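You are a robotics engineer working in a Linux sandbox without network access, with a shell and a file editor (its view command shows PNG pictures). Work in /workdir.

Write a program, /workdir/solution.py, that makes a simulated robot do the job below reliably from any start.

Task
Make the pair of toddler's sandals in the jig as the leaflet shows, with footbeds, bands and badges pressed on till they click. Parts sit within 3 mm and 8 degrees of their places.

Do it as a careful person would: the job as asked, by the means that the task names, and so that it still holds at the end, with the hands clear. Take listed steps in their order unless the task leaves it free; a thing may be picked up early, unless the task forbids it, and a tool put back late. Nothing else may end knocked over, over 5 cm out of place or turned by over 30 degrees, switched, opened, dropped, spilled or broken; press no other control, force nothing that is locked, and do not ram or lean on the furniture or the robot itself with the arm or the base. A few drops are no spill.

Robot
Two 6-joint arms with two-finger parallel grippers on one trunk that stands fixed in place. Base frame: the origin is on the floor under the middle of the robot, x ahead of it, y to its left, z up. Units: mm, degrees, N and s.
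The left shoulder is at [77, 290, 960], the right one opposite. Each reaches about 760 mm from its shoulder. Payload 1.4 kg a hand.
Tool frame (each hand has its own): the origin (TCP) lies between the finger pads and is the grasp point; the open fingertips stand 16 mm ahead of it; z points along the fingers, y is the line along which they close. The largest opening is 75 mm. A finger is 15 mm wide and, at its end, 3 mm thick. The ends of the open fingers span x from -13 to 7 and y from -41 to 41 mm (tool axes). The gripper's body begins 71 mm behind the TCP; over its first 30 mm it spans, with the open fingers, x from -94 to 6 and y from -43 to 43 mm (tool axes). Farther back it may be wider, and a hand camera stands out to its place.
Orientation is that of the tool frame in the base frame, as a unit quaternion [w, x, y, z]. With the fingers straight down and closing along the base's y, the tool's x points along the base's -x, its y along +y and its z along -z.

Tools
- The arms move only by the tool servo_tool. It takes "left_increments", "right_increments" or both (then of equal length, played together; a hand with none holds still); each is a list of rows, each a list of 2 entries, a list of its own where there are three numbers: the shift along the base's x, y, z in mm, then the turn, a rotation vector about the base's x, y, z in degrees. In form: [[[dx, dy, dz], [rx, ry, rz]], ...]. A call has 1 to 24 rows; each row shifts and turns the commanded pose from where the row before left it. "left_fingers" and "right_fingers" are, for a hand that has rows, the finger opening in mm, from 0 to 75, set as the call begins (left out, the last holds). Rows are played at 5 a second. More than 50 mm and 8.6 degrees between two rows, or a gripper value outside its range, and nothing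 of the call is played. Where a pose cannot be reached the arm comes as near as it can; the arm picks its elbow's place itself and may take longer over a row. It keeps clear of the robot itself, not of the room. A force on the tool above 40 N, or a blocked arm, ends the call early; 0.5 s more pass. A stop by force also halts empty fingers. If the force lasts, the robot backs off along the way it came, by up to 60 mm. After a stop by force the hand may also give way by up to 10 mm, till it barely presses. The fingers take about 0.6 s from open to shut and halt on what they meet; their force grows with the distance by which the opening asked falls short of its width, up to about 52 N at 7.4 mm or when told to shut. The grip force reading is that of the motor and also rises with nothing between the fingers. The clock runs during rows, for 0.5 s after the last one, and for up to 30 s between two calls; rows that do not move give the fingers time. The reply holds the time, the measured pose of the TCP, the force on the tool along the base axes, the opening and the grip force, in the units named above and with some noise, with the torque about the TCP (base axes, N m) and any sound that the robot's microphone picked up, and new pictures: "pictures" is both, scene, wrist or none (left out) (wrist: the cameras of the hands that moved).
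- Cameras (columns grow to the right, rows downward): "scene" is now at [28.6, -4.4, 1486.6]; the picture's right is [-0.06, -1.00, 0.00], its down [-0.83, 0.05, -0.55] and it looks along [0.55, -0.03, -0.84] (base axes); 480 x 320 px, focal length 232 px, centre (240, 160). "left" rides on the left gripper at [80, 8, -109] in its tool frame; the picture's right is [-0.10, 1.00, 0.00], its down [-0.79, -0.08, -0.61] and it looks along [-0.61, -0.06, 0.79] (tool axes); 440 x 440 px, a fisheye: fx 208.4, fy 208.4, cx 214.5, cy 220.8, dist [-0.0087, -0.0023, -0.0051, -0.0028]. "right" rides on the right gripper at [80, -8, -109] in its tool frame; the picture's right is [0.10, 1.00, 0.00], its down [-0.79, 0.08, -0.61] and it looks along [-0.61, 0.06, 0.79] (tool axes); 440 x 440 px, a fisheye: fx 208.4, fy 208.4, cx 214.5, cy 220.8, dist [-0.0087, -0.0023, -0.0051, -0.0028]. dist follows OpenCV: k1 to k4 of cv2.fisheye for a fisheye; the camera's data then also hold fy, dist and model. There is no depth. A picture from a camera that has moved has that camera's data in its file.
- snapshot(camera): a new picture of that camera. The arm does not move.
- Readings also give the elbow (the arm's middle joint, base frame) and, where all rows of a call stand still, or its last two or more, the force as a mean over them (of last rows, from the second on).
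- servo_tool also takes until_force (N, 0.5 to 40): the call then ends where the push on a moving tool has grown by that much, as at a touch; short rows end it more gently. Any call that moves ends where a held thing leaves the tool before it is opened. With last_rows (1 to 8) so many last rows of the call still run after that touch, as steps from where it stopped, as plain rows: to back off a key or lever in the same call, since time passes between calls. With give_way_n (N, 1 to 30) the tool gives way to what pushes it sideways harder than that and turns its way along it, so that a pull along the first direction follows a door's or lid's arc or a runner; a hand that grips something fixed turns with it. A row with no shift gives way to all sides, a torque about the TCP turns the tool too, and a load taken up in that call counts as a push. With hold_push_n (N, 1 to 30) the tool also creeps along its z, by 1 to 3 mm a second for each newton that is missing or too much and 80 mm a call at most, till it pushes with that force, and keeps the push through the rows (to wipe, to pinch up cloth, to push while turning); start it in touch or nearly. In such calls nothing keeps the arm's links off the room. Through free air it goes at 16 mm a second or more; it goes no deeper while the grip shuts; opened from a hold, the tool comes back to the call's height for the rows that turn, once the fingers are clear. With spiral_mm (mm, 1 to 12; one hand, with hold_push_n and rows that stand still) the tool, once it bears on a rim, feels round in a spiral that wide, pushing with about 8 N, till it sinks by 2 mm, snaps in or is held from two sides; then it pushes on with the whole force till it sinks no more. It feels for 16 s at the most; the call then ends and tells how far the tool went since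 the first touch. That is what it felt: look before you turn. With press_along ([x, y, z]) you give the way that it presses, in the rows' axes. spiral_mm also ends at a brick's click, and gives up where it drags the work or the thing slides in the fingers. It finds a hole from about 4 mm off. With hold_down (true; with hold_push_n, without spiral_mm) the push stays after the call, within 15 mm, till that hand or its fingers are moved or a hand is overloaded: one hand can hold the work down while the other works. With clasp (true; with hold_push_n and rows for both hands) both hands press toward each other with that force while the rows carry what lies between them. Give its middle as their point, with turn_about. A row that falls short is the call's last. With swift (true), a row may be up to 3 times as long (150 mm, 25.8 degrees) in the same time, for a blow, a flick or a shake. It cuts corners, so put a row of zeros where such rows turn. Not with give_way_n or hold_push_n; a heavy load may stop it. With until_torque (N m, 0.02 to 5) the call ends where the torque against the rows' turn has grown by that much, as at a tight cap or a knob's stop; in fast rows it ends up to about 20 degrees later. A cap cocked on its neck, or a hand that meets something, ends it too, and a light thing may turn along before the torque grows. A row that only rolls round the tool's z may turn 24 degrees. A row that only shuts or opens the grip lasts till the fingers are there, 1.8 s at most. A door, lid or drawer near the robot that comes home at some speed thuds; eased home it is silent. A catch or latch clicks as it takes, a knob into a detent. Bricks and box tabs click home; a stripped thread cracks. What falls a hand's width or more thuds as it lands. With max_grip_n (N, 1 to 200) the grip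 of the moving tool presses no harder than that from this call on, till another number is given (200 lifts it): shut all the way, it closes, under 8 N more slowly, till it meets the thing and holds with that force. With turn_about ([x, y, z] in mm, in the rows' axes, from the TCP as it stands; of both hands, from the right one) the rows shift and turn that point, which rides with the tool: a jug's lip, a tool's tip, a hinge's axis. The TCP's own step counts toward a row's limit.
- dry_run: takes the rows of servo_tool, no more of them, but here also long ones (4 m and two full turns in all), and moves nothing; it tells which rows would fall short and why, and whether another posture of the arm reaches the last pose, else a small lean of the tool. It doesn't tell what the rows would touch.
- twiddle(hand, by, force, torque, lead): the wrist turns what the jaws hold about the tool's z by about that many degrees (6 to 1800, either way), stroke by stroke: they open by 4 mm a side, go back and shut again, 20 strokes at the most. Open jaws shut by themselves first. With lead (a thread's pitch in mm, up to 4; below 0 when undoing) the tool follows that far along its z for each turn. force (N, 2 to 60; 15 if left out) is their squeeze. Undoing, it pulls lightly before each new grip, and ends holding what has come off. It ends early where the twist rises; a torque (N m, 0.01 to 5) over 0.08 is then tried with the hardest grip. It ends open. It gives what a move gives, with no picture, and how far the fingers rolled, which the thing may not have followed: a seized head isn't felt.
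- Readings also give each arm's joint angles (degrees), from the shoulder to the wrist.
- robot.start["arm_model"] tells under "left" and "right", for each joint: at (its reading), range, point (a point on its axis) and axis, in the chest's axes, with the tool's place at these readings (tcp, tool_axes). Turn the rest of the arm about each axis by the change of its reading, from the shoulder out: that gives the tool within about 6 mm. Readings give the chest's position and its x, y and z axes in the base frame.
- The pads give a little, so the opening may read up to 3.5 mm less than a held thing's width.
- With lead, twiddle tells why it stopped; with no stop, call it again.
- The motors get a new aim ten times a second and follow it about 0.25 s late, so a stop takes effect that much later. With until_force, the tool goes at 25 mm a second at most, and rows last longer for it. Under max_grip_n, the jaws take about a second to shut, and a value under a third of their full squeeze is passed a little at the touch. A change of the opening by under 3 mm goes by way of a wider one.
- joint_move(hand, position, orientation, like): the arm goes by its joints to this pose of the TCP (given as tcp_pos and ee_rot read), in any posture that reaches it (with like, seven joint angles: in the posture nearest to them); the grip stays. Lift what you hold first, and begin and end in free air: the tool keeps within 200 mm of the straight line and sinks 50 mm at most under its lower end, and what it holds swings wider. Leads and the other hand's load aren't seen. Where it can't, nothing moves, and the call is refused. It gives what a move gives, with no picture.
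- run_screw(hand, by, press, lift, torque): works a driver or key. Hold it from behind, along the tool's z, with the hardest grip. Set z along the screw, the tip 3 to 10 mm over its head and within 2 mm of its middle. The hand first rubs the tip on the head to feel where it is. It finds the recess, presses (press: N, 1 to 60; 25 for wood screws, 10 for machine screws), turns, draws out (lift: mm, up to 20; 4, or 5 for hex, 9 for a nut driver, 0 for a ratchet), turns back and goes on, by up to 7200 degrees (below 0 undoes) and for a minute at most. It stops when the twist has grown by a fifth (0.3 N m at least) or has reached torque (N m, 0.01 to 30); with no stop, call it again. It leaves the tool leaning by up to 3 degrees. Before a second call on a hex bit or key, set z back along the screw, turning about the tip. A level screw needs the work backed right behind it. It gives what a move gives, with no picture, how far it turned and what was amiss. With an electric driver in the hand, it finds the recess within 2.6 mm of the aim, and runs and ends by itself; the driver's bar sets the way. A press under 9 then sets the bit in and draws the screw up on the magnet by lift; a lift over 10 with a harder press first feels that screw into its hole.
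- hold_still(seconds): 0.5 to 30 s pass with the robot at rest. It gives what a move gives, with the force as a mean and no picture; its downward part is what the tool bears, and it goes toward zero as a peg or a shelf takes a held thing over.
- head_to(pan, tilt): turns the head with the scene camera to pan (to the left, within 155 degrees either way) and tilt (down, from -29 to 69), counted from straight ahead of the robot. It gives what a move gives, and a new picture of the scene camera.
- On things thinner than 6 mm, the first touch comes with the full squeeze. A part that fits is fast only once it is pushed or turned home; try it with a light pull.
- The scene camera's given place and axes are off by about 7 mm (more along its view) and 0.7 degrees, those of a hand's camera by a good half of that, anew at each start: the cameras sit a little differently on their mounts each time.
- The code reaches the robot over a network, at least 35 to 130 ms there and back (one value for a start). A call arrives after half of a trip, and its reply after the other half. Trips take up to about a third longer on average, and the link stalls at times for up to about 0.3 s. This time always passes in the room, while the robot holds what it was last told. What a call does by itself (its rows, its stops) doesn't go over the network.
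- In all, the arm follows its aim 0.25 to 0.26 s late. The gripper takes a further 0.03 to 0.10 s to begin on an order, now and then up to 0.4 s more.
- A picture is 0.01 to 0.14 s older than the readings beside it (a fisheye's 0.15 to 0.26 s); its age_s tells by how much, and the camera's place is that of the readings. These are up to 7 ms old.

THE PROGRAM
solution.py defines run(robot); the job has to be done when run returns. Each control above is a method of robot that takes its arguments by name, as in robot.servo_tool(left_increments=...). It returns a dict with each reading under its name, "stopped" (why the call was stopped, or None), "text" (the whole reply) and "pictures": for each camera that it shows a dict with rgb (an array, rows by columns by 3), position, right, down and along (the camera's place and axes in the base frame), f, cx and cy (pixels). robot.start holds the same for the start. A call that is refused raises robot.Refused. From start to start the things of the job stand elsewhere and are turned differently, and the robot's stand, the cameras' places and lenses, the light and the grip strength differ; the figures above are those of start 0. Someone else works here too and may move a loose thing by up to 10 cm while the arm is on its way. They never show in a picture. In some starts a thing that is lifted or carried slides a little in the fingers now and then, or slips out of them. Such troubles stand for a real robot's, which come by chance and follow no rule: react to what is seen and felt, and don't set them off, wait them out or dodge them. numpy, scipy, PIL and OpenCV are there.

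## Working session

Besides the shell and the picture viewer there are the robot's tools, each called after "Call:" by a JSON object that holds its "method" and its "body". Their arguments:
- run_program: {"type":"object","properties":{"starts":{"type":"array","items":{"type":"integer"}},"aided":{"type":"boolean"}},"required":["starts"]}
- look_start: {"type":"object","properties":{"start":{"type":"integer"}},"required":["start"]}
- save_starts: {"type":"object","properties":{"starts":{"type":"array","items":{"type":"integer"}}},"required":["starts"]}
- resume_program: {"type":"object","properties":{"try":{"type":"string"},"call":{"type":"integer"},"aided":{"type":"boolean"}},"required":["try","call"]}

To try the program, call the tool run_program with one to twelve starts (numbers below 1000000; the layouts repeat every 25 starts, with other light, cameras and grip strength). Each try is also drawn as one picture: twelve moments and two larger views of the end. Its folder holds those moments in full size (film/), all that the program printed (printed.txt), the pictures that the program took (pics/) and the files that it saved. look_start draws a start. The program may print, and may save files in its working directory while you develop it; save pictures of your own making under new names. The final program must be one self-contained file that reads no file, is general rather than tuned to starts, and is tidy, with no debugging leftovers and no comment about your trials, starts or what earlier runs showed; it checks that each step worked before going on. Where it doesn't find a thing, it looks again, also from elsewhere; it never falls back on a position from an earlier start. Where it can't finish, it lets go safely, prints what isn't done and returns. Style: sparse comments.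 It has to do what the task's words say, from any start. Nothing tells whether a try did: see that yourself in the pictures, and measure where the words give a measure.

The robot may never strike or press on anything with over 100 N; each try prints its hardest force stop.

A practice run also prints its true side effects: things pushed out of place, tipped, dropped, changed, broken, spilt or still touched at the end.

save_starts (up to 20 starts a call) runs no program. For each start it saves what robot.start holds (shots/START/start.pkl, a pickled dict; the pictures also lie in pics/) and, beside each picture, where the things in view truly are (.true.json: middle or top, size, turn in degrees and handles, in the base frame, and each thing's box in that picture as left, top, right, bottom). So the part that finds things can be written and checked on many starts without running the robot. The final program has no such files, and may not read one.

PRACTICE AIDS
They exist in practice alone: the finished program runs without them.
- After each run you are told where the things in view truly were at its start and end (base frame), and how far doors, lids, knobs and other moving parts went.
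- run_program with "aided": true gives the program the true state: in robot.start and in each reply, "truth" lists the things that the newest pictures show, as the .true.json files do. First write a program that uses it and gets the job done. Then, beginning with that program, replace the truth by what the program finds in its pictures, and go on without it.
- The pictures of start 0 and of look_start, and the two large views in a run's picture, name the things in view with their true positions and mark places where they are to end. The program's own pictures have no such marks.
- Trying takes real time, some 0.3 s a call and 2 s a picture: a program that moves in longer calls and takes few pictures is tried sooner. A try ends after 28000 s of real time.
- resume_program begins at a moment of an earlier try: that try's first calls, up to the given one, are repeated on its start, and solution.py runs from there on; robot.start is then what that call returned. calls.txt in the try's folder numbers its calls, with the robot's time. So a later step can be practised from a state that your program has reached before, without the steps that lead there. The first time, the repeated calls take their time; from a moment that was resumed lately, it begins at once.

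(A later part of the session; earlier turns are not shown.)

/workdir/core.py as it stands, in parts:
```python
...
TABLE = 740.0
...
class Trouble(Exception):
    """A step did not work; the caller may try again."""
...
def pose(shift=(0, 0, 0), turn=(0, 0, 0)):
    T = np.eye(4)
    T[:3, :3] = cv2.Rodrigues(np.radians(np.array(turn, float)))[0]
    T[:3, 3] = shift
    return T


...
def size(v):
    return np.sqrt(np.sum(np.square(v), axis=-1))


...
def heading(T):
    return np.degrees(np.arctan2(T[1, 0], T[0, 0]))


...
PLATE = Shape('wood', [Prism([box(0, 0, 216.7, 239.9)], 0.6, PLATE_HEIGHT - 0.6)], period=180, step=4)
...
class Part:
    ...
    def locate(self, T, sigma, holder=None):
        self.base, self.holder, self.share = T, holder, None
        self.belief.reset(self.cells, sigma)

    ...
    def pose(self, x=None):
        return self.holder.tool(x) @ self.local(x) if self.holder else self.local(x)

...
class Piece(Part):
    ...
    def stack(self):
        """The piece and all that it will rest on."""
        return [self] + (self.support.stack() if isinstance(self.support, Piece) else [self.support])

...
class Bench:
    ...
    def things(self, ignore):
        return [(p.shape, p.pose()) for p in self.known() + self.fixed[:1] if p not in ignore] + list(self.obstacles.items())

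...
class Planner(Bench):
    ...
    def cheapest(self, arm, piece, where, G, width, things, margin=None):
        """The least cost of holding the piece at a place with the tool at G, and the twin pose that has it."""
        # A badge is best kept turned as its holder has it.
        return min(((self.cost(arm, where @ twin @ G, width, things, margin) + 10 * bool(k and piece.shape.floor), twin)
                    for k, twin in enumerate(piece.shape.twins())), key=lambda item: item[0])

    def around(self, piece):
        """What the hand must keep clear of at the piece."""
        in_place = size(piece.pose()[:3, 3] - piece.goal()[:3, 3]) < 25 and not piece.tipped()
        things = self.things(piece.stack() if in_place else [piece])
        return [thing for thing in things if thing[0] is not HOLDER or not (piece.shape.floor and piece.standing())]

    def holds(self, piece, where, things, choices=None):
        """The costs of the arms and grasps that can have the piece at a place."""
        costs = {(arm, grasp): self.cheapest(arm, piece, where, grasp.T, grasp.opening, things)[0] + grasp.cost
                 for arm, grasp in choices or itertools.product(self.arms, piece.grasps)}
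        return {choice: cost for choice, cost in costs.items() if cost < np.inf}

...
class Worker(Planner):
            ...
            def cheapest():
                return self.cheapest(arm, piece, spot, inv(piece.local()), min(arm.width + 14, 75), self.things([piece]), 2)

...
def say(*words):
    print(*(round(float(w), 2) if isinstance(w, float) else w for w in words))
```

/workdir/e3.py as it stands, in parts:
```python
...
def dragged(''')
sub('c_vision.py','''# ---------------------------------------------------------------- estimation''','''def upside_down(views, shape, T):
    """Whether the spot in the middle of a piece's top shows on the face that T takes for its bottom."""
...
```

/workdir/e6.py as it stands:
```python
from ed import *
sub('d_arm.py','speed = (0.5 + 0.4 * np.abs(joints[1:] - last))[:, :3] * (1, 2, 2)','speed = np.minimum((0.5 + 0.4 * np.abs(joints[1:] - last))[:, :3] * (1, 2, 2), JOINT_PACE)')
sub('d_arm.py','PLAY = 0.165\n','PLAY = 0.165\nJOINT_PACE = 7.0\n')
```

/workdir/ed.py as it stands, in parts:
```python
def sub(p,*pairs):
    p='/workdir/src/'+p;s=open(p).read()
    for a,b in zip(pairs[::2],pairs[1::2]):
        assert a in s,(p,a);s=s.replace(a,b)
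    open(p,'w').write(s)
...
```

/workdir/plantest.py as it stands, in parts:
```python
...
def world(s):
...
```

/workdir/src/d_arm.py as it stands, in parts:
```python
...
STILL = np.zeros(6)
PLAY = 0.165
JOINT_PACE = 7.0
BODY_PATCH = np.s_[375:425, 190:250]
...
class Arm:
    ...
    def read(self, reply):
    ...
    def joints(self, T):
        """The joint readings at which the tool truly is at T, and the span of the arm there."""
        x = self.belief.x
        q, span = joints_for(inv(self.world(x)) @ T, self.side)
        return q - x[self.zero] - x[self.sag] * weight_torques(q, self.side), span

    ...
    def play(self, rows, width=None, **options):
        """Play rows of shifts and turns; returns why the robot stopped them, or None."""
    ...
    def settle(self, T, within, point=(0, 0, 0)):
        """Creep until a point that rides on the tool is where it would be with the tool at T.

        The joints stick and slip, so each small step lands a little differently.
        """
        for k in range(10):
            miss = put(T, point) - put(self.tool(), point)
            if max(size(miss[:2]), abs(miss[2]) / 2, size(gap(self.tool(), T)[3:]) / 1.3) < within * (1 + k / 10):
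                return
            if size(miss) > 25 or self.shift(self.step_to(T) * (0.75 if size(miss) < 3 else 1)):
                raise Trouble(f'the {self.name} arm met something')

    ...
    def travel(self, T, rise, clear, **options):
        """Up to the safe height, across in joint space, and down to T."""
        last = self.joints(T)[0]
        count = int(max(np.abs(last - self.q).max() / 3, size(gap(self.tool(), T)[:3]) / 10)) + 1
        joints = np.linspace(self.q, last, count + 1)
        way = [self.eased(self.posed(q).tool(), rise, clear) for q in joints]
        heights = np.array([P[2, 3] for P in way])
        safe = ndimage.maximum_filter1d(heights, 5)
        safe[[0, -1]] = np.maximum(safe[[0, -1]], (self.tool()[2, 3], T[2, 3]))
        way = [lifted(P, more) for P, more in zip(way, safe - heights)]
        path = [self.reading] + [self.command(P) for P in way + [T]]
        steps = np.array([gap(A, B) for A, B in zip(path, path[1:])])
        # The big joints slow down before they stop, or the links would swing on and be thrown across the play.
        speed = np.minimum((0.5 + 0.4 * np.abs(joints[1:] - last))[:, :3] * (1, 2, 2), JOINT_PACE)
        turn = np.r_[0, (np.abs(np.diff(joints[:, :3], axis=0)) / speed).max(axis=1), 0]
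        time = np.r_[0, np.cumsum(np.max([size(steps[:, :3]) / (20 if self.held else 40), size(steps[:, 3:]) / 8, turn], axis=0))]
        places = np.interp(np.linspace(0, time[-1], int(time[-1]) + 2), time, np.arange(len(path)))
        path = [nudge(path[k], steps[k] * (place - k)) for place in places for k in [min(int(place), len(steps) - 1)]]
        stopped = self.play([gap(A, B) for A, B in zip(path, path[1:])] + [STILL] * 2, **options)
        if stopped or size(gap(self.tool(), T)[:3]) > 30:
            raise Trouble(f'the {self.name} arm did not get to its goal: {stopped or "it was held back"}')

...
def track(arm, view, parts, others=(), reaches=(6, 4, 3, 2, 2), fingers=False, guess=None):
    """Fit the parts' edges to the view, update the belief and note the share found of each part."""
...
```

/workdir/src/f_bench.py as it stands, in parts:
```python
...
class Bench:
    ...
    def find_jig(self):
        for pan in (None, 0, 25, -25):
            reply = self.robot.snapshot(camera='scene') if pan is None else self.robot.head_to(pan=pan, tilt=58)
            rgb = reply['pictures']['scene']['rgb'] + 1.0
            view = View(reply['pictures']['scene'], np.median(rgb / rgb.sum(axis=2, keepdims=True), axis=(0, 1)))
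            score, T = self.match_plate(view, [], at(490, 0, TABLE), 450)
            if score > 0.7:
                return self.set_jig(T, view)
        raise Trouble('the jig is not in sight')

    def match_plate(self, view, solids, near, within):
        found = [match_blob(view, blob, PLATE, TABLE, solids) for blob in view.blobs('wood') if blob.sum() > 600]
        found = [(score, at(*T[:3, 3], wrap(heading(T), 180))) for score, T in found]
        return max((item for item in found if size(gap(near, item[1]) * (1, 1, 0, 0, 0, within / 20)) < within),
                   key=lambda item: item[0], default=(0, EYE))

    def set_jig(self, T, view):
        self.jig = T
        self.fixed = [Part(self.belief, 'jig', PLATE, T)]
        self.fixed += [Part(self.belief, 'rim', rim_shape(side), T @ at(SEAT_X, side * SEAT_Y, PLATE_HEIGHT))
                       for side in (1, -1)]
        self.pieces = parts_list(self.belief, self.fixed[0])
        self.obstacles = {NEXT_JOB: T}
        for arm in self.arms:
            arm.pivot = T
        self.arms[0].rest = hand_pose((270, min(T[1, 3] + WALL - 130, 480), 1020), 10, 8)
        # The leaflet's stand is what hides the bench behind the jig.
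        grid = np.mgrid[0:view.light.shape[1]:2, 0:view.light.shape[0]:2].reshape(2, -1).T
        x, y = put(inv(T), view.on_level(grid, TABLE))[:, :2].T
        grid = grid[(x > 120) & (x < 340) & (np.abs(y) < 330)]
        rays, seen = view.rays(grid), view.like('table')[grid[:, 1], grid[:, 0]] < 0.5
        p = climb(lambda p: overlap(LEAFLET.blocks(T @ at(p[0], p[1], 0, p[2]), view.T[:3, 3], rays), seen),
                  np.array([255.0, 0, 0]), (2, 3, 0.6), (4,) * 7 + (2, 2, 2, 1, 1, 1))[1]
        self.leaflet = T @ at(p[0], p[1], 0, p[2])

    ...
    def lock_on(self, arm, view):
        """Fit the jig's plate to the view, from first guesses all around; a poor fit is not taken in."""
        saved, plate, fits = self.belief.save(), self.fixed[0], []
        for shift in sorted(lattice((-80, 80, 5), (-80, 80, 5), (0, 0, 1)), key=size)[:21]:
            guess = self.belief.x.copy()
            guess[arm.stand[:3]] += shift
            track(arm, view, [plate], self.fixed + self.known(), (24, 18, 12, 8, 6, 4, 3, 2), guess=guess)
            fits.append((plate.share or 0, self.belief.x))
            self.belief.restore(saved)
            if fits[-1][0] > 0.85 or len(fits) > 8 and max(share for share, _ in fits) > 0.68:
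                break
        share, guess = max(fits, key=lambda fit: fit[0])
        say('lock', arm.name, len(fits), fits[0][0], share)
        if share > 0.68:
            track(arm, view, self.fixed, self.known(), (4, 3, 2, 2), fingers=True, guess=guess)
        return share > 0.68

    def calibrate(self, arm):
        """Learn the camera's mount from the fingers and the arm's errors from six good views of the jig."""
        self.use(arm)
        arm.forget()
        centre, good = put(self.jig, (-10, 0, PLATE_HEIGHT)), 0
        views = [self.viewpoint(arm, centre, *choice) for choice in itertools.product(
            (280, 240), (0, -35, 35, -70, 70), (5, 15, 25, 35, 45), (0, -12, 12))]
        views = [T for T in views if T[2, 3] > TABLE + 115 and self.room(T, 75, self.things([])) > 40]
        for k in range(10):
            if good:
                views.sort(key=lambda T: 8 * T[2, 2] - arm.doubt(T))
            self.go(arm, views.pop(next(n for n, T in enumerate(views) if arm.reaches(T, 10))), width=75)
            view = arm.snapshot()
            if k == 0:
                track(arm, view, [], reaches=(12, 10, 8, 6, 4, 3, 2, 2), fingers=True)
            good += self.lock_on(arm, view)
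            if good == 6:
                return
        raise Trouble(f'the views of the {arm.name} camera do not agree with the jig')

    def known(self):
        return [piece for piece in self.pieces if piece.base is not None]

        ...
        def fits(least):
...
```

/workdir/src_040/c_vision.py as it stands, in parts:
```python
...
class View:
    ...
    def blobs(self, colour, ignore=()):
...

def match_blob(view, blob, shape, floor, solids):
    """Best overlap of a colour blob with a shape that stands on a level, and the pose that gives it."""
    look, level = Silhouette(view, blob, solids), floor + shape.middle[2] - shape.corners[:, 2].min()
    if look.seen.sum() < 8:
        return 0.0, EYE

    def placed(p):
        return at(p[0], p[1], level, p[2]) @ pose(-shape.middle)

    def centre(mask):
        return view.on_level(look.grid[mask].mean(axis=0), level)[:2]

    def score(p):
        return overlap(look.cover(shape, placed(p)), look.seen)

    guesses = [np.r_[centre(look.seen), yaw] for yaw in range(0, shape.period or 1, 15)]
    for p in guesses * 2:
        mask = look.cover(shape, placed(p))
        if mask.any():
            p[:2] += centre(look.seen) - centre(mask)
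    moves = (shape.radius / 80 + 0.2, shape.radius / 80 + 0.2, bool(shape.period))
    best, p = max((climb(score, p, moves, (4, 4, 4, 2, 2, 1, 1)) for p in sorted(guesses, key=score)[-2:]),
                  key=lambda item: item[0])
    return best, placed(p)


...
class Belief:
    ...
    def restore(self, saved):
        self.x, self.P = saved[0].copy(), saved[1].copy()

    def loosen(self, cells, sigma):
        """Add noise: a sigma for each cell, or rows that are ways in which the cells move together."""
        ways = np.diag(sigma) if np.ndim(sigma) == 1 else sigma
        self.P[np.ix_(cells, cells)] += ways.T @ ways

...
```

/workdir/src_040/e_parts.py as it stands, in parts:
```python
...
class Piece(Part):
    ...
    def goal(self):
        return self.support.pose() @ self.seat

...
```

```bash
cd /workdir
cat > e7.py <<'E'
from ed import *
sub('d_arm.py','JOINT_PACE = 7.0','JOINT_PACE = 5.0',
 '# The big joints slow down before they stop, or the links would swing on and be thrown across the play.','# The big joints go gently and slow down before they stop, or the links would swing on past the goal.',
 'zip(path, path[1:])] + [STILL] * 2, **options)','zip(path, path[1:])] + [STILL] * 3, **options)')
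sub('c_vision.py','def match_blob(view, blob, shape, floor, solids):','def match_blob(view, blob, shape, floor, solids, yaws=None):',
 'for yaw in range(0, shape.period or 1, 15)]','for yaw in yaws or range(0, shape.period or 1, 15)]',
 '''    def loosen(self, cells, sigma):''','''    def surprise(self, saved):
        """How unlikely the present mean is by an earlier belief, as a chi square."""
        return (self.x - saved[0]) @ np.linalg.pinv(saved[1], hermitian=True) @ (self.x - saved[0])

    def loosen(self, cells, sigma):''')
s=open('src/f_bench.py').read()
a=s.index("            score, T = self.match_plate(view");b=s.index("    def set_jig")
s=s[:a]+'''            found = [match_blob(view, blob, PLATE, TABLE, [], (-15, 0, 15)) for blob in view.blobs('wood') if blob.sum() > 600]
            for score, T in sorted(found, key=lambda item: -item[0]):
                if score > 0.7 and size(T[:2, 3] - (490, 0)) < 450:
                    return self.set_jig(T, view)
        raise Trouble('the jig is not in sight')

'''+s[b:]
a=s.index("        say('lock', arm.name");b=s.index("    def calibrate")
s=s[:a]+'''        track(arm, view, self.fixed, self.known(), (4, 3, 2, 2), fingers=True, guess=guess)
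        say('lock', arm.name, len(fits), fits[0][0], share, self.belief.surprise(saved))
        if share > 0.68 and self.belief.surprise(saved) < 35:
            return True
        self.belief.restore(saved)
        return False

'''+s[b:]
s=s.replace("a poor fit is not taken in.","a poor or unlikely fit is not taken in.")
s=s.replace("""        for k in range(10):
            if good:
""","""        del views[:len(self.failures) % 8]
        for k in range(10):
            if good:
""")
open('src/f_bench.py','w').write(s)
E
python3 e7.py; python3 build.py; cat src/g_plan.py; cat src/e_parts.py
```

```text
# ---------------------------------------------------------------- planning

def awkwardness(point):
    """How far a place is from where either arm works best."""
    return abs(np.hypot(point[0] - 60, abs(point[1]) - 300) - 385)


class Planner(Bench):
    """Chooses arms, grasps and spots."""
    margin = 5.0

    def cost(self, arm, T, width, things, margin=None):
        """How awkward it is to have the hand at T; infinite where it cannot be there."""
        margin = margin or self.margin
        if size(T[:2, 3] - self.arms[arm.side > 0].rest[:2, 3]) < 260 + 2 * margin:
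            return np.inf
        if not (arm.reaches(T, margin) and arm.reaches(lifted(T, 55), margin) and self.in_sight(arm, T, T[:3, 3])):
            return np.inf
        room = self.room(T, width, things)
        if room < margin / 4 - 0.5 or put(T, TIP_CORNERS)[:, 2].min() - abs(T[2, 1]) * width / 2 < TABLE + 0.5:
            return np.inf
        q, span = arm.joints(T)
        strain = (q[5] / 110) ** 2 + max(span - 480, 0) / 30 + 12 * T[2, 1] ** 2 * (width > 0)
        sight = put(T, np.linspace(PINCH, MOUNT[arm.side][:3, 3], 16)[1:])
        return 6 / np.clip(room, 0.5, 12) + strain + 1.5 * self.mishaps(arm, T) + 4 * (clearance(sight, things, T) < 0)

    def cheapest(self, arm, piece, where, G, width, things, margin=None):
        """The least cost of holding the piece at a place with the tool at G, and the twin pose that has it."""
        # A badge is best kept turned as its holder has it.
        return min(((self.cost(arm, where @ twin @ G, width, things, margin) + 10 * bool(k and piece.shape.floor), twin)
                    for k, twin in enumerate(piece.shape.twins())), key=lambda item: item[0])

    def around(self, piece):
        """What the hand must keep clear of at the piece."""
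        in_place = size(piece.pose()[:3, 3] - piece.goal()[:3, 3]) < 25 and not piece.tipped()
        things = self.things(piece.stack() if in_place else [piece])
        return [thing for thing in things if thing[0] is not HOLDER or not (piece.shape.floor and piece.standing())]

    def holds(self, piece, where, things, choices=None):
        """The costs of the arms and grasps that can have the piece at a place."""
        costs = {(arm, grasp): self.cheapest(arm, piece, where, grasp.T, grasp.opening, things)[0] + grasp.cost
                 for arm, grasp in choices or itertools.product(self.arms, piece.grasps)}
        return {choice: cost for choice, cost in costs.items() if cost < np.inf}

    def places(self, piece):
        """Places on the bench, the handiest first."""
        here = piece.centre()[:2]
        places = [here] + [put(self.jig, (x, y, 0))[:2] for x in range(-200, 161, 20) for y in range(-460, 461, 20)]
        return sorted((p for p in places if awkwardness(p) < 170),
                      key=lambda p: size(p - here) / 4 + size(p - self.jig[:2, 3]) / 4 + awkwardness(p))

    def spots(self, piece):
        """Free poses in which the piece can stand on the bench."""
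        things = self.things([piece])
        for least, stride in ((16, 2), (8, 1)):
            for place, yaw in itertools.product(self.places(piece)[::stride], range(0, piece.shape.period or 1, 20)):
                spot = at(*place, TABLE, yaw) @ pose(-piece.shape.middle * (1, 1, 0))
                if self.space(piece.shape, spot, things) > least:
                    yield spot

    def stations(self, arm, piece):
        """Free places, each turned the way that lets the hand lean far both forward and back."""
        things, hands = self.things([piece]), [Grasp(Grip(0, 0, 0, 0, 4), lean).T for lean in (-32, 46)]
        for least, place, swing in itertools.product((38, 22), self.places(piece)[::2], (0, -45, 45, -90, 90)):
            station = at(*place, TABLE, arm.bearing(place) + swing)
            if (all(self.cost(arm, station @ T, 75, things) < 5 for T in hands)
                    and self.space(piece.shape, station, things) > least):
                yield station

    def righted(self, arm, piece, grasp, station):
        """The cost and the pose of laying a piece down at a station, as upright as that grasp allows."""
        shape, things, choices = piece.shape, self.things([piece]), []
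        for lean in range(-46, 59, 4):
            T = station @ Grasp(Grip(0, 0, 0, 0, 1), lean).T
            T = lifted(T, max(TABLE - put(T @ inv(grasp.T), shape.corners)[:, 2].min(), 0))
            tilt = tilt_of(T @ inv(grasp.T))
            fall = min(abs(tilt - rest) for rest in shape.rests + (0,) * (not shape.floor))
            choices.append((tilt / 10 + fall / (8 if shape.small else 4), T))
        return min(((cost + self.cost(arm, T, grasp.opening, things) / 3, T @ inv(grasp.T)) for cost, T in choices),
                   key=lambda choice: choice[0])

    def plan_turn(self, piece):
        """An arm, a grasp and a spot that right a tipped piece, or else bring it to where that can be done."""
        plans, things = [], self.around(piece)
        for arm in self.arms:
            takes = [(self.cost(arm, piece.pose() @ grasp.T, grasp.opening, things), grasp) for grasp in piece.turning_grasps()]
            takes = [take for take in takes if take[0] < np.inf]
            for station in itertools.islice(self.stations(arm, piece), 1 if takes else 0):
                for cost, grasp in takes:
                    more, spot = self.righted(arm, piece, grasp, station)
                    plans.append((cost / 3 + more + (piece.pose() @ grasp.T)[2, 3] / 5, arm, grasp, spot))
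        return min((plan for plan in plans if plan[0] < np.inf), key=lambda plan: plan[0], default=[None])[1:]

    def plan(self, piece):
        """An arm and a grasp for the piece, and a spot where it must be taken anew, if any."""
        if not piece.tipped():
            return self.plan_fit(piece)
        return piece.shape.floor and self.plan_fit(piece) or self.plan_turn(piece)

    def plan_fit(self, piece):
        takes = self.holds(piece, piece.pose(), self.around(piece))
        gives = self.holds(piece, piece.goal(), self.things(piece.stack()),
                           [(arm, grasp) for arm in self.arms for grasp in piece.grasps if grasp.final])
        # The wrist yields when leaning fingers press down.
        gives = {choice: cost + max(choice[1].lean - 20, 0) / 4 for choice, cost in gives.items()}
        plans = [(takes[choice] + gives[choice], *choice, None) for choice in takes if choice in gives]
        loss = min([plan[0] for plan in plans], default=np.inf) - min(takes.values(), default=0) - min(gives.values(), default=0)
        # A badge cannot stand on the bench.
        if takes and gives and loss > 4.5 and not piece.shape.floor:
            choices = sorted(takes, key=takes.get)[:8] + sorted(gives, key=gives.get)[:5]
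            for spot in self.spots(piece):
                costs = self.holds(piece, spot, self.things([piece]), choices)
                first = [(takes[choice] + costs[choice], *choice) for choice in costs if choice in takes]
                second = [gives[choice] + costs[choice] for choice in costs if choice in gives]
                if first and second:
                    cost, arm, grasp = min(first, key=lambda item: item[0])
                    plans.append((cost + min(second) + 3, arm, grasp, spot))
                if len(plans) > 8:
                    break
        return min(plans, key=lambda plan: plan[0], default=[None])[1:]

    def pointing(self, point, things, way=STILL[:3], yaw=None):
        """The cost, arm and pose that put the shut fingertips on a point and draw them along a way."""
        best = np.inf, None, None
        for arm, lean, spin in itertools.product(self.arms, (8, 22, 35, 45, 52, 58, 63, 67), (0, 90, -90)):
            for swing in (0, -45, 45, -90, 90) if yaw is None else [wrap(yaw - arm.bearing(point))]:
                penalty = lean / (25 if way.any() else 8) + abs(swing) / 60 + abs(spin) / 90
                if penalty < best[0]:
                    T = hand_pose(point, arm.bearing(point) + swing, lean) @ pose((0, 0, -TIP), (0, 0, spin))
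                    T = lifted(T, point[2] - put(T, TIP_CORNERS)[:, 2].min())
                    cost = penalty + self.cost(arm, T, 0, things, min(self.margin, 3))
                    for share in (1, 0.5):
                        cost += cost < best[0] and self.cost(arm, pose(way * share) @ T, 0, things, 1.8 * self.margin) / 2
                    best = min(best, (cost, arm, T), key=lambda item: item[0])
        return best

    def strokes(self, piece):
        """Points to hook the piece at, ways to draw it, where it ends then and the yaw that the hand needs."""
        things, start = self.things([piece]), piece.pose()
        least = min(8, self.space(piece.shape, start, things) - 1)
        beyond = 3 + self.margin * (1.8 if piece.shape.small else 0.8)
        for (x, y, radius), side, turn in itertools.product(() if piece.tipped() else piece.hooks, range(0, 360, 20), (0, -30, 30)):
            ray = put(at(x, y, piece.shape.height - 5, side), lattice((radius * 0.6, radius * 1.4 + 16, 32), (0, 0, 1), (0, 0, 1)))
            point = next((p for p in ray if not radius or piece.shape.distance(EYE, [p]) > beyond), None)
            if point is None or turn and radius < 20:
                continue
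            yaw, end = heading(start) + side + turn, start
            step = put(at(0, 0, 0, yaw), (-10, 0, 0))
            for count in range(1, 10 if radius else 13):
                end = dragged(end, point if radius else (x, y, 0), piece.shape.middle, piece.shape.radius / 2, step)
                if self.space(piece.shape, end, things) < least:
                    break
                if count % 3 == 0:
                    yield put(start, point), step * (count + 0.5 + beyond / 10), end, yaw if radius else None

    def plan_drag(self, piece):
        """An arm, its pose at the piece and a way that draw the piece to where a hand can take it."""
        things, choices = self.things([piece]), []
        for point, way, end, yaw in sorted(self.strokes(piece), key=lambda stroke: awkwardness(stroke[2][:2, 3])):
            cost, arm, T = self.pointing(point, things, way, yaw)
            if arm:
                takes = self.holds(piece, end, things)
                ease = min(takes.values()) - min(len(takes), 8) if takes else 20
                choices.append((ease + awkwardness(end[:2, 3]) / 30 + cost / 2 + size(way) / 100, arm, T, way, end))
            if len(choices) > 25:
                break
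        return min(choices, key=lambda choice: choice[0], default=[None])[1:]

    def plan_room(self, piece):
        """A neighbour that is in the piece's way, an arm and a grasp for it, and a spot to move it to."""
        loose = [p for p in self.known() if p is not piece and not p.done and not p.shape.floor]
        for other in sorted(loose, key=lambda p: size(p.centre() - piece.centre()) + p.shape.radius)[:7]:
            here, other.base = other.base, None
            plan = self.plan(piece)
            other.base = here
            takes = plan and self.holds(other, other.pose(), self.around(other))
            for spot in self.spots(other) if takes else ():
                if min(size(spot[:2, 3] - T[:2, 3]) for T in (piece.pose(), plan[2]) if T is not None) > 170:
                    costs = self.holds(other, spot, self.things([other]), takes)
                    if costs and min(costs.values()) < 3:
                        return other, *min(costs, key=lambda choice: costs[choice] + takes[choice]), spot
        return None


# ---------------------------------------------------------------- the parts list

LEANS = (12, 20, 4, 28, -5, 34, 40, 45, -14, 49, -24, 55, -33, 61, 67)
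Grip = collections.namedtuple('Grip', 'x y yaw width tips final skew', defaults=[True, 0])


class Grasp:
    """A grip with the fingers at one lean.

    T is the tool's pose in the piece's frame, and squared is that once the pads have turned a skewed piece.
    The grip on a piece that has tipped over is given in a level frame.
    """

    def __init__(self, grip, lean, level=EYE):
        self.width, self.final, self.lean, self.turning = grip.width, grip.final, lean, level is not EYE
        T = hand_pose((grip.x, grip.y, 0), grip.yaw, lean) @ pose(-PINCH)
        self.squared = level @ lifted(T, grip.tips - put(T, TIP_CORNERS)[:, 2].min())
        self.T = at(grip.x, grip.y, 0, grip.skew) @ at(-grip.x, -grip.y, 0) @ self.squared
        self.opening, self.excess = min(grip.width + 18 + abs(grip.skew), 75), 3 + abs(grip.skew) / 2
        self.cost = abs(lean - 14) / 30 + max(-lean, 0) / 12 + abs(grip.skew) / 5


class Piece(Part):
    """A part of the sandals: where it belongs on its support, and how it is handled.

    entry is how far above its seat it first meets the support. A grip that is not final only
    serves to move it about the bench. pads are points on its top to press on. hooks are rounds
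    (x, y, radius) whose edge a fingertip can draw it by; those of no radius are pockets.
    """

    def __init__(self, belief, name, shape, support, seat, entry, grips, pads=((0, 0),), hooks=(), clicks=False):
        super().__init__(belief, name, shape)
        self.support, self.seat, self.entry, self.clicks = support, seat, entry, clicks
        self.grasps = [Grasp(grip, lean) for lean in LEANS for grip in grips]
        self.pads, self.hooks = [(x, y, shape.height) for x, y in pads], hooks
        self.side = 1 if name.startswith('left') else -1
        self.last_seen = self.ground = None
        self.covered = False

    def goal(self):
        return self.support.pose() @ self.seat

    def astray(self):
        """How far each corner is from its place."""
        T, goal, corners = self.pose(), self.goal(), self.shape.corners
        turn = heading(T) - heading(goal)
        return size(put(T, corners) - put(goal @ at(0, 0, 0, turn - wrap(turn, self.shape.period or 0.01)), corners))

    def standing(self):
        """Whether it stands on the bench as it was delivered."""
        return self.ground is not None and tilt_of(self.pose()) < 6 and abs(self.pose()[2, 3] - TABLE - self.shape.floor) < 2

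    def tipped(self):
        return tilt_of(self.pose()) > 40

    def turning_grasps(self):
        """Grasps whose jaws close along a line that the tipped piece can be righted about."""
        T, small = self.pose(), self.shape.small
        corners = put(T, self.shape.corners)
        low, height = corners[:, 2].min(), np.ptp(corners[:, 2])
        lines = [np.cross(UP, T[:3, 2])] if tilt_of(T) < 150 else [T[:3, 1], T[:3, 0]][:1 + small]
        for (x, y, _), turn, tips, lean in itertools.product(
                lines, (-90, 90), (max(height / 2 - 7, 2), height - 8)[:1 + small], range(-38, 53, 6)):
            level = at(*self.centre()[:2], low, np.degrees(np.arctan2(y, x)) + turn)
            yield Grasp(Grip(0, 0, 0, np.ptp(corners @ level[:3, 1]), tips, False), lean, inv(T) @ level)

    def stack(self):
        """The piece and all that it will rest on."""
        return [self] + (self.support.stack() if isinstance(self.support, Piece) else [self.support])

    def lose(self):
        self.last_seen = self.centre()
        self.base = self.holder = None


def across(shape, yaw, tips):
    """The grip on a small shape where it is widest."""
    x, y, _ = put(at(0, 0, 0, -yaw), shape.corners).T
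    return Grip(*put(at(0, 0, 0, yaw), (x[np.abs(y) > y.max() - 0.05].mean(), 0, 0))[:2], yaw, np.ptp(y), tips)


def parts_list(belief, jig):
    """The pieces in the leaflet's order."""
    steps = [[] for _ in range(6)]
    for side, word, low, high, badge in ((1, 'left', 'orange', 'teal', ('star', 'yellow', 5, 6.5)),
                                         (-1, 'right', 'teal', 'orange', ('flower', 'purple', 6, 8.3))):
        def add(step, name, *details, **options):
            steps[step].append(Piece(belief, f'{word} {name}', *details, **options))
            return steps[step][-1]

        def waist(tips):
            return [Grip(-30, 0, yaw, 64.5, tips) for yaw in (0, 180)]

        pads = [(6, 0), (52, -20 * side), (-83, 0)]
        sole = add(0, 'sole', foot_shape('white', SOLE_HEIGHT, POCKETS, side), jig,
                   at(SEAT_X, side * SEAT_Y, PLATE_HEIGHT), RIM_HEIGHT, waist(8.5), pads, [(MODULE_X, 0, 0), (CUSHION_X, 0, 0)])
        for name, shape, x, yaws in (('light module', MODULE, MODULE_X, (0, 90)), ('squeaker', SQUEAKER, SQUEAKER_X, (0,)),
                                     ('heel cushion', CUSHION, CUSHION_X, (0,))):
            add(1, name, shape, sole, at(x, 0, SOLE_HEIGHT - POCKET), POCKET,
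                [across(shape, yaw, POCKET + 1) for yaw in yaws], hooks=[(0, 0, size(shape.corners[:, :2]).max())])
        bed = add(2, 'footbed', foot_shape('blue', BED_HEIGHT, SLOTS, side), sole, at(0, 0, SOLE_HEIGHT), 9,
                  waist(3), pads, [(-65, 0, 28), (-15, 0, 34), (28, 0, 39), (55, -11 * side, 25)], clicks=True)
        for step, name, shape, x, span, tips in (
                (3, 'low band', band_shape(low, 69, 46, 29.4), LOW_X, 69, 16),
                (4, 'high band', band_shape(high, 60, 58, 37.7, [circle(0, 0, 4, 16)]), HIGH_X, 60, 23)):
            band = add(step, name, shape, bed, at(x, 0, BED_HEIGHT - TAB), TAB,
                       [Grip(0, 0, 0, span, tips), Grip(0, 8 - span / 2, 90, 28, shape.height - 22, False)]
                       + [Grip(0, -6, 90, 28, shape.height - 15, False, skew) for skew in (0, -24, 24)], clicks=True)
        shape = badge_shape(*badge[1:])
        add(5, f'{badge[0]} badge', shape, band, at(0, 0, band.shape.height - 6), 6,
            [across(shape, yaw + shape.period / 4 * (badge[2] % 2), 7.5) for yaw in range(0, 360, np.gcd(shape.period, 180))],
            clicks=True)
    return [piece for step in steps for piece in step]
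```

```bash
cd /workdir; export OMP_NUM_THREADS=1; ls -d runs/*start{7,32,57,82,107,132,157,182,207,232,257,282,307,332} 2>/dev/null; cat tab.py | head -20; cat plantest.py | head -40; for r in runs/0[23]*_start{182,207,232,257,282,307}; do [ -f $r/out.txt ] && echo $r && grep -n "plan .*badge" $r/out.txt; done
```

```text
runs/010_start7
runs/024_start132
runs/025_start157
runs/027_start182
runs/035_start257
runs/040_start332
import json,pickle,glob,numpy as np
import sys
def things(s):
    out={}
    for c in ['scene','left','right']:
        for t in json.load(open(f'/workdir/shots/{s}/pics/000_{c}.true.json'))['things']:
            out[(t['name'],tuple(t['centre']))]=t
    return list(out.values())
if __name__=='__main__':
    for s in list(range(27))+[50]:
        T=things(s)
        ab={'left sandal sole':'LS','right sandal sole':'RS','heel cushion':'hc','squeaker':'sq','light module':'lm','left sandal footbed':'LF','right sandal footbed':'RF','orange low sandal band':'OL','teal high sandal band':'TH','teal low sandal band':'TL','orange high sandal band':'OH','yellow star badge':'YS','purple flower badge':'PF'}
        print(s,len(T),' '.join(f"{ab.get(t['name'],t['name'])}({t['centre'][0]:.0f},{t['centre'][1]:.0f},{t['yaw']:.0f})" for t in T), set(t['foot_top_z'][0] for t in T), set(t['tilt'] for t in T))
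import sys; sys.path.insert(0,'/workdir')
from dbg import *
from tab import things
def world(s):
    st=pickle.load(open(f'/workdir/shots/{s}/start.pkl','rb'));W=Worker(Fake(st));T=things(s)
    b=[t['centre'] for t in T if 'star' in t['name']][0];J=at(b[0]+176,b[1]+30.6,740)
    v=st['pictures']['scene'];rgb=v['rgb']+1.0
    W.set_jig(J,View(v,np.median(rgb/rgb.sum(axis=2,keepdims=True),axis=(0,1))))
    x,y,a={3:(287,-21,0),6:(283,-128,-2),12:(264,18,1),15:(287,46,-1),17:(260,-27,3),20:(234,98,0),21:(266,40,-3),22:(271,21,1),0:(265,-27,3),16:(242,0,-3)}.get(s,(280,0,0));W.leaflet=J@at(x,y,0,a)
    W.obstacles[HOLDER]=J@at(-176,0,0);used=set()
    for p in W.pieces:
        key=p.name.split()[-1]
        C=[t for t in T if key in t['name'] and (key!='band' or p.shape.colour in t['name'] and p.name.split()[1] in t['name']) and (key not in('sole','footbed') or p.name.split()[0] in t['name']) and (key!='badge' or p.name.split()[1] in t['name']) and id(t) not in used]
        if key=='module':C=[t for t in C if 'light' in t['name']]
        if not C:continue
        t=max(C,key=lambda t:p.side*t['centre'][1]);used.add(id(t))
        W.sight(p,at(*t['centre'][:2],740+p.shape.floor,t['yaw']+90)@pose(-p.shape.middle*(1,1,0)))
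    return W
if __name__=='__main__':
  for s in map(int,sys.argv[1:]):
    W=world(s);t0=time.time();out=[];worst=0
    for p in W.pieces:
        if p.base is not None:
          seq=[]
          for k in range(7):
            t=time.time()
            try:
              for W.margin in(5,2.5,1.2):
                plan=W.plan(p)
                room=not plan and W.plan_room(p)
                stroke=not(plan or room) and W.plan_drag(p)
                if plan or room or stroke:break
              else:raise Trouble()
              if W.margin<5:seq.append(f'M{W.margin}')
              if room:seq.append(f'room[{room[0].name}]');W.sight(room[0],room[3])
              elif not plan:
                arm,G,way,end=stroke;G=inv(p.pose())@G;seq.append(f'drag{arm.name[0]}({size(way):.0f},lean{np.degrees(np.arccos(-G[2,2])):.0f})');W.sight(p,end)
              elif plan[2] is not None:seq.append(f'stage{plan[0].name[0]}{plan[1].lean}/{plan[1].width:.0f}({plan[2][0,3]:.0f},{plan[2][1,3]:.0f},{heading(plan[2]):.0f})');W.sight(p,plan[2])
              else:
                if seq or plan[1].lean>40:seq.append(f'{plan[0].name[0]}{plan[1].lean}')
runs/027_start182
318:plan left star badge right 4 20.25 5 False
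323:plan left star badge left 4 20.25 5 False
328:plan left star badge right -5 20.25 5 False
346:plan right flower badge right 4 22.0 5 False
351:plan right flower badge right -5 22.0 5 False
```

```bash
cd /workdir; export OMP_NUM_THREADS=1; cat > t81.py <<'E'
from plantest import *
for s in map(int,sys.argv[1:]):
    W=world(s)
    for p in W.pieces[:-2]:p.locate(p.goal(),[0]*6);p.done=True
    for p in W.pieces[-2:]:
        if p.base is None:print(s,'no',p.name);continue
        takes=W.holds(p,p.pose(),W.around(p));gives=W.holds(p,p.goal(),W.things(p.stack()))
        rows=sorted(((takes[c]+gives[c]+max(c[1].lean-20,0)/4,c) for c in takes if c in gives),key=lambda r:r[0])[:int(os.environ.get('N',1))]
        for cost,(a,g) in rows:
            t=W.cheapest(a,p,p.pose(),g.T,g.opening,W.around(p));u=W.cheapest(a,p,p.goal(),g.T,g.opening,W.things(p.stack()))
            print(s,W.jig[:2,3],p.name,round(cost,1),a.name,g.lean,round(heading(g.T)),'take',round(t[0],1),round(heading(t[1])),'give',round(u[0],1),round(heading(u[1])),a.joints(p.pose()@t[1]@g.T)[0].round(),a.joints(p.goal()@u[1]@g.T)[0].round())
        p.locate(p.goal(),[0]*6);p.done=True
E
python3 t81.py $(seq 0 24) | cut -c1-220; N=8 python3 t81.py 7
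```

```text
0 [591.  -50.4] left star badge 6.2 left 34 162 take 0.6 0 give 0.8 0 [ 51.  48.  87.  14. 108.  28.] [30. 58. 51. 36. 97. 10.]
0 [591.  -50.4] right flower badge 4.1 right 28 180 take 0.6 0 give 0.5 0 [ 42.  39. 101.  17. 108.  39.] [ 22.  52.  60.  41. 100.  19.]
1 [491.  249.6] left star badge 1.2 left 12 162 take 0.5 0 give 0.5 0 [ 17.  17. 137.  14.  90.  -1.] [ -1.  36.  86.  46.  86. -19.]
1 [491.  249.6] right flower badge 1.2 left 12 180 take 0.5 0 give 0.5 0 [  4.  14. 140.  13.  91.   4.] [15. 38. 82. 48. 93. 14.]
2 [441.   49.6] left star badge 1.2 left 12 126 take 0.5 0 give 0.6 0 [ 54.  28. 118.  21.  90.  -0.] [ 27.  33.  90.  45.  85. -27.]
2 [441.   49.6] right flower badge 1.2 right 12 -120 take 0.5 0 give 0.5 0 [62. 44. 90. 33. 90.  2.] [ 38.  46.  68.  54.  85. -22.]
3 [ 441.  -100.4] left star badge 1.2 right 12 -126 take 0.5 0 give 0.5 0 [ 40.  16. 137.  14.  87. -14.] [ 35.  43.  73.  51.  86. -18.]
3 [ 441.  -100.4] right flower badge 1.3 right 12 -120 take 0.5 0 give 0.6 0 [ 48.  23. 127.  18.  88. -11.] [ 21.  30.  95.  45.  82. -39.]
4 [491.   49.6] left star badge 1.2 left 12 162 take 0.6 0 give 0.5 0 [ 47.  35. 106.  28.  96.  29.] [24. 45. 70. 52. 91.  6.]
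4 [491.   49.6] right flower badge 1.5 right 20 -120 take 0.5 0 give 0.6 0 [56. 42. 94. 23. 89. -4.] [ 33.  49.  64.  48.  81. -25.]
5 [541.   -0.4] left star badge 1.5 left 20 126 take 0.5 0 give 0.6 0 [47. 40. 98. 21. 88. -7.] [ 25.  53.  55.  53.  81. -27.]
5 [541.   -0.4] right flower badge 1.7 right 20 -120 take 0.5 0 give 0.8 0 [ 47.  41.  96.  22.  85. -13.] [ 25.  55.  52.  55.  79. -33.]
6 [491.  -50.4] left star badge 1.4 left 20 126 take 0.5 0 give 0.5 0 [56. 42. 95. 22. 91.  2.] [ 33.  47.  66.  47.  83. -20.]
6 [491.  -50.4] right flower badge 1.2 right 12 -120 take 0.5 0 give 0.6 0 [ 48.  34. 108.  26.  87. -12.] [ 24.  44.  71.  54.  83. -35.]
7 [ 391.  -100.4] left star badge 3.2 right -5 -162 take 0.5 0 give 0.5 0 [ 42.  22. 131.  31.  88.  24.] [37. 50. 63. 71. 88. 19.]
7 [ 391.  -100.4] right flower badge 3.3 right -5 180 take 0.7 0 give 0.5 0 [ 47.  27. 122.  33.  86.  47.] [20. 35. 89. 60. 88. 20.]
8 [541.  -50.4] left star badge 4.0 left 28 126 take 0.5 0 give 0.5 0 [51. 42. 97. 12. 89. -3.] [ 29.  51.  62.  41.  79. -22.]
8 [541.  -50.4] right flower badge 1.5 right 20 -120 take 0.5 0 give 0.6 0 [ 42.  35. 107.  18.  84. -17.] [ 20.  49.  62.  52.  77. -38.]
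9 [ 441.  -100.4] left star badge 1.2 right 12 -126 take 0.5 0 give 0.5 0 [ 40.  16. 137.  14.  87. -14.] [ 35.  43.  73.  51.  86. -18.]
9 [ 441.  -100.4] right flower badge 1.3 right 12 -120 take 0.5 0 give 0.6 0 [ 48.  23. 127.  18.  88. -11.] [ 21.  30.  95.  45.  82. -39.]
10 [441.   -0.4] left star badge 1.2 left 12 126 take 0.5 0 give 0.5 0 [ 58.  35. 106.  26.  91.   4.] [ 33.  38.  81.  48.  86. -21.]
10 [441.   -0.4] right flower badge 1.2 right 12 -120 take 0.5 0 give 0.6 0 [ 58.  36. 105.  27.  90.  -2.] [ 33.  39.  80.  49.  85. -27.]
11 [541.   -0.4] left star badge 1.5 left 20 126 take 0.5 0 give 0.6 0 [47. 40. 98. 21. 88. -7.] [ 25.  53.  55.  53.  81. -27.]
11 [541.   -0.4] right flower badge 1.7 right 20 -120 take 0.5 0 give 0.8 0 [ 47.  41.  96.  22.  85. -13.] [ 25.  55.  52.  55.  79. -33.]
12 [491.  -50.4] left star badge 1.4 left 20 126 take 0.5 0 give 0.5 0 [56. 42. 95. 22. 91.  2.] [ 33.  47.  66.  47.  83. -20.]
12 [491.  -50.4] right flower badge 1.2 right 12 -120 take 0.5 0 give 0.6 0 [ 48.  34. 108.  26.  87. -12.] [ 24.  44.  71.  54.  83. -35.]
13 [491.  -50.4] left star badge 1.4 left 20 126 take 0.5 0 give 0.5 0 [56. 42. 95. 22. 91.  2.] [ 33.  47.  66.  47.  83. -20.]
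13 [491.  -50.4] right flower badge 1.2 right 12 -120 take 0.5 0 give 0.6 0 [ 48.  34. 108.  26.  87. -12.] [ 24.  44.  71.  54.  83. -35.]
14 [ 441.  -100.4] left star badge 1.2 right 12 -126 take 0.5 0 give 0.5 0 [ 40.  16. 137.  14.  87. -14.] [ 35.  43.  73.  51.  86. -18.]
14 [ 441.  -100.4] right flower badge 1.3 right 12 -120 take 0.5 0 give 0.6 0 [ 48.  23. 127.  18.  88. -11.] [ 21.  30.  95.  45.  82. -39.]
15 [491.  -50.4] left star badge 1.4 left 20 126 take 0.5 0 give 0.5 0 [56. 42. 95. 22. 91.  2.] [ 33.  47.  66.  47.  83. -20.]
15 [491.  -50.4] right flower badge 1.2 right 12 -120 take 0.5 0 give 0.6 0 [ 48.  34. 108.  26.  87. -12.] [ 24.  44.  71.  54.  83. -35.]
16 [ 441.  -100.4] left star badge 1.2 right 12 -126 take 0.5 0 give 0.5 0 [ 40.  16. 137.  14.  87. -14.] [ 35.  43.  73.  51.  86. -18.]
16 [ 441.  -100.4] right flower badge 1.3 right 12 -120 take 0.5 0 give 0.6 0 [ 48.  23. 127.  18.  88. -11.] [ 21.  30.  95.  45.  82. -39.]
17 [441.   -0.4] left star badge 1.2 left 12 126 take 0.5 0 give 0.5 0 [ 58.  35. 106.  26.  91.   4.] [ 33.  38.  81.  48.  86. -21.]
17 [441.   -0.4] right flower badge 1.2 right 12 -120 take 0.5 0 give 0.6 0 [ 58.  36. 105.  27.  90.  -2.] [ 33.  39.  80.  49.  85. -27.]
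18 [ 441.  -100.4] left star badge 1.2 right 12 -126 take 0.5 0 give 0.5 0 [ 40.  16. 137.  14.  87. -14.] [ 35.  43.  73.  51.  86. -18.]
18 [ 441.  -100.4] right flower badge 1.3 right 12 -120 take 0.5 0 give 0.6 0 [ 48.  23. 127.  18.  88. -11.] [ 21.  30.  95.  45.  82. -39.]
19 [491.  -50.4] left star badge 1.4 left 20 126 take 0.5 0 give 0.5 0 [56. 42. 95. 22. 91.  2.] [ 33.  47.  66.  47.  83. -20.]
19 [491.  -50.4] right flower badge 1.2 right 12 -120 take 0.5 0 give 0.6 0 [ 48.  34. 108.  26.  87. -12.] [ 24.  44.  71.  54.  83. -35.]
20 [491.   49.6] left star badge 1.2 left 12 162 take 0.6 0 give 0.5 0 [ 47.  35. 106.  28.  96.  29.] [24. 45. 70. 52. 91.  6.]
20 [491.   49.6] right flower badge 1.5 right 20 -120 take 0.5 0 give 0.6 0 [56. 42. 94. 23. 89. -4.] [ 33.  49.  64.  48.  81. -25.]
21 [491.   49.6] left star badge 1.2 left 12 162 take 0.6 0 give 0.5 0 [ 47.  35. 106.  28.  96.  29.] [24. 45. 70. 52. 91.  6.]
21 [491.   49.6] right flower badge 1.5 right 20 -120 take 0.5 0 give 0.6 0 [56. 42. 94. 23. 89. -4.] [ 33.  49.  64.  48.  81. -25.]
22 [541.   -0.4] left star badge 1.5 left 20 126 take 0.5 0 give 0.6 0 [47. 40. 98. 21. 88. -7.] [ 25.  53.  55.  53.  81. -27.]
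22 [541.   -0.4] right flower badge 1.7 right 20 -120 take 0.5 0 give 0.8 0 [ 47.  41.  96.  22.  85. -13.] [ 25.  55.  52.  55.  79. -33.]
23 [491.  -50.4] left star badge 1.4 left 20 126 take 0.5 0 give 0.5 0 [56. 42. 95. 22. 91.  2.] [ 33.  47.  66.  47.  83. -20.]
23 [491.  -50.4] right flower badge 1.2 right 12 -120 take 0.5 0 give 0.6 0 [ 48.  34. 108.  26.  87. -12.] [ 24.  44.  71.  54.  83. -35.]
24 [591.  -50.4] left star badge 6.2 left 34 162 take 0.6 0 give 0.8 0 [ 51.  48.  87.  14. 108.  28.] [30. 58. 51. 36. 97. 10.]
24 [591.  -50.4] right flower badge 4.1 right 28 180 take 0.6 0 give 0.5 0 [ 42.  39. 101.  17. 108.  39.] [ 22.  52.  60.  41. 100.  19.]
7 [ 391.  -100.4] left star badge 3.2 right -5 -162 take 0.5 0 give 0.5 0 [ 42.  22. 131.  31.  88.  24.] [37. 50. 63. 71. 88. 19.]
7 [ 391.  -100.4] left star badge 3.5 right -5 162 take 0.7 0 give 0.7 0 [ 35.  19. 136.  28.  86.  53.] [33. 45. 71. 66. 86. 51.]
7 [ 391.  -100.4] left star badge 6.8 left 34 54 take 0.8 0 give 1.1 0 [ 62.  42.  97.  23.  60. -59.] [ 38.  46.  70.  62.  56. -88.]
7 [ 391.  -100.4] left star badge 8.5 right -24 126 take 0.9 0 give 1.0 0 [ 21.  22. 143.  22.  67.  74.] [24. 42. 84. 59. 66. 77.]
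7 [ 391.  -100.4] left star badge 9.3 left -24 -126 take 1.6 0 give 1.1 0 [ 57.  44. 101.  26.  67. 113.] [32. 49. 71. 61. 66. 86.]
7 [ 391.  -100.4] left star badge 9.4 right 40 -54 take 1.3 0 give 1.3 0 [  28.   16.  143.   27.   50. -101.] [  28.   39.   83.   63.   50. -100.]
7 [ 391.  -100.4] left star badge 10.6 left 40 54 take 2.7 0 give 1.2 0 [ 60.  41. 101.  18.  54. -59.] [ 36.  47.  70.  63.  50. -90.]
7 [ 391.  -100.4] left star badge 11.0 right -33 126 take 1.4 0 give 0.9 0 [ 16.  29. 139.  24.  59.  67.] [22. 46. 82. 61. 58. 73.]
7 [ 391.  -100.4] right flower badge 3.3 right -5 180 take 0.7 0 give 0.5 0 [ 47.  27. 122.  33.  86.  47.] [20. 35. 89. 60. 88. 20.]
7 [ 391.  -100.4] right flower badge 5.4 right -14 180 take 0.7 0 give 0.5 0 [ 44.  34. 115.  41.  80.  43.] [19. 44. 77. 72. 86. 18.]
7 [ 391.  -100.4] right flower badge 7.3 right 34 -60 take 1.0 0 give 1.5 0 [ 43.  16. 141.  14.  57. -75.] [  13.   29.   99.   63.   58. -110.]
7 [ 391.  -100.4] right flower badge 13.4 right -5 -120 take 10.7 -60 give 0.6 0 [ 47.  27. 122.  33.  86.  47.] [ 28.  34.  91.  59.  93. -32.]
7 [ 391.  -100.4] right flower badge 13.7 right -5 120 take 10.7 60 give 1.0 0 [ 47.  27. 122.  33.  86.  47.] [ 14.  26. 103.  51.  85.  74.]
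7 [ 391.  -100.4] right flower badge 13.9 right -5 -60 take 10.7 -120 give 1.1 0 [ 47.  27. 122.  33.  86.  47.] [ 32.  23. 108.  49.  95. -88.]
7 [ 391.  -100.4] right flower badge 14.3 left 55 60 take 0.9 0 give 2.0 0 [ 51.  33. 126.  -7.  40. -57.] [ 43.  61.  51.  50.  37. -68.]
7 [ 391.  -100.4] right flower badge 15.4 right -14 -120 take 10.7 -60 give 0.6 0 [ 44.  34. 115.  41.  80.  43.] [ 30.  42.  81.  70.  97. -29.]
```

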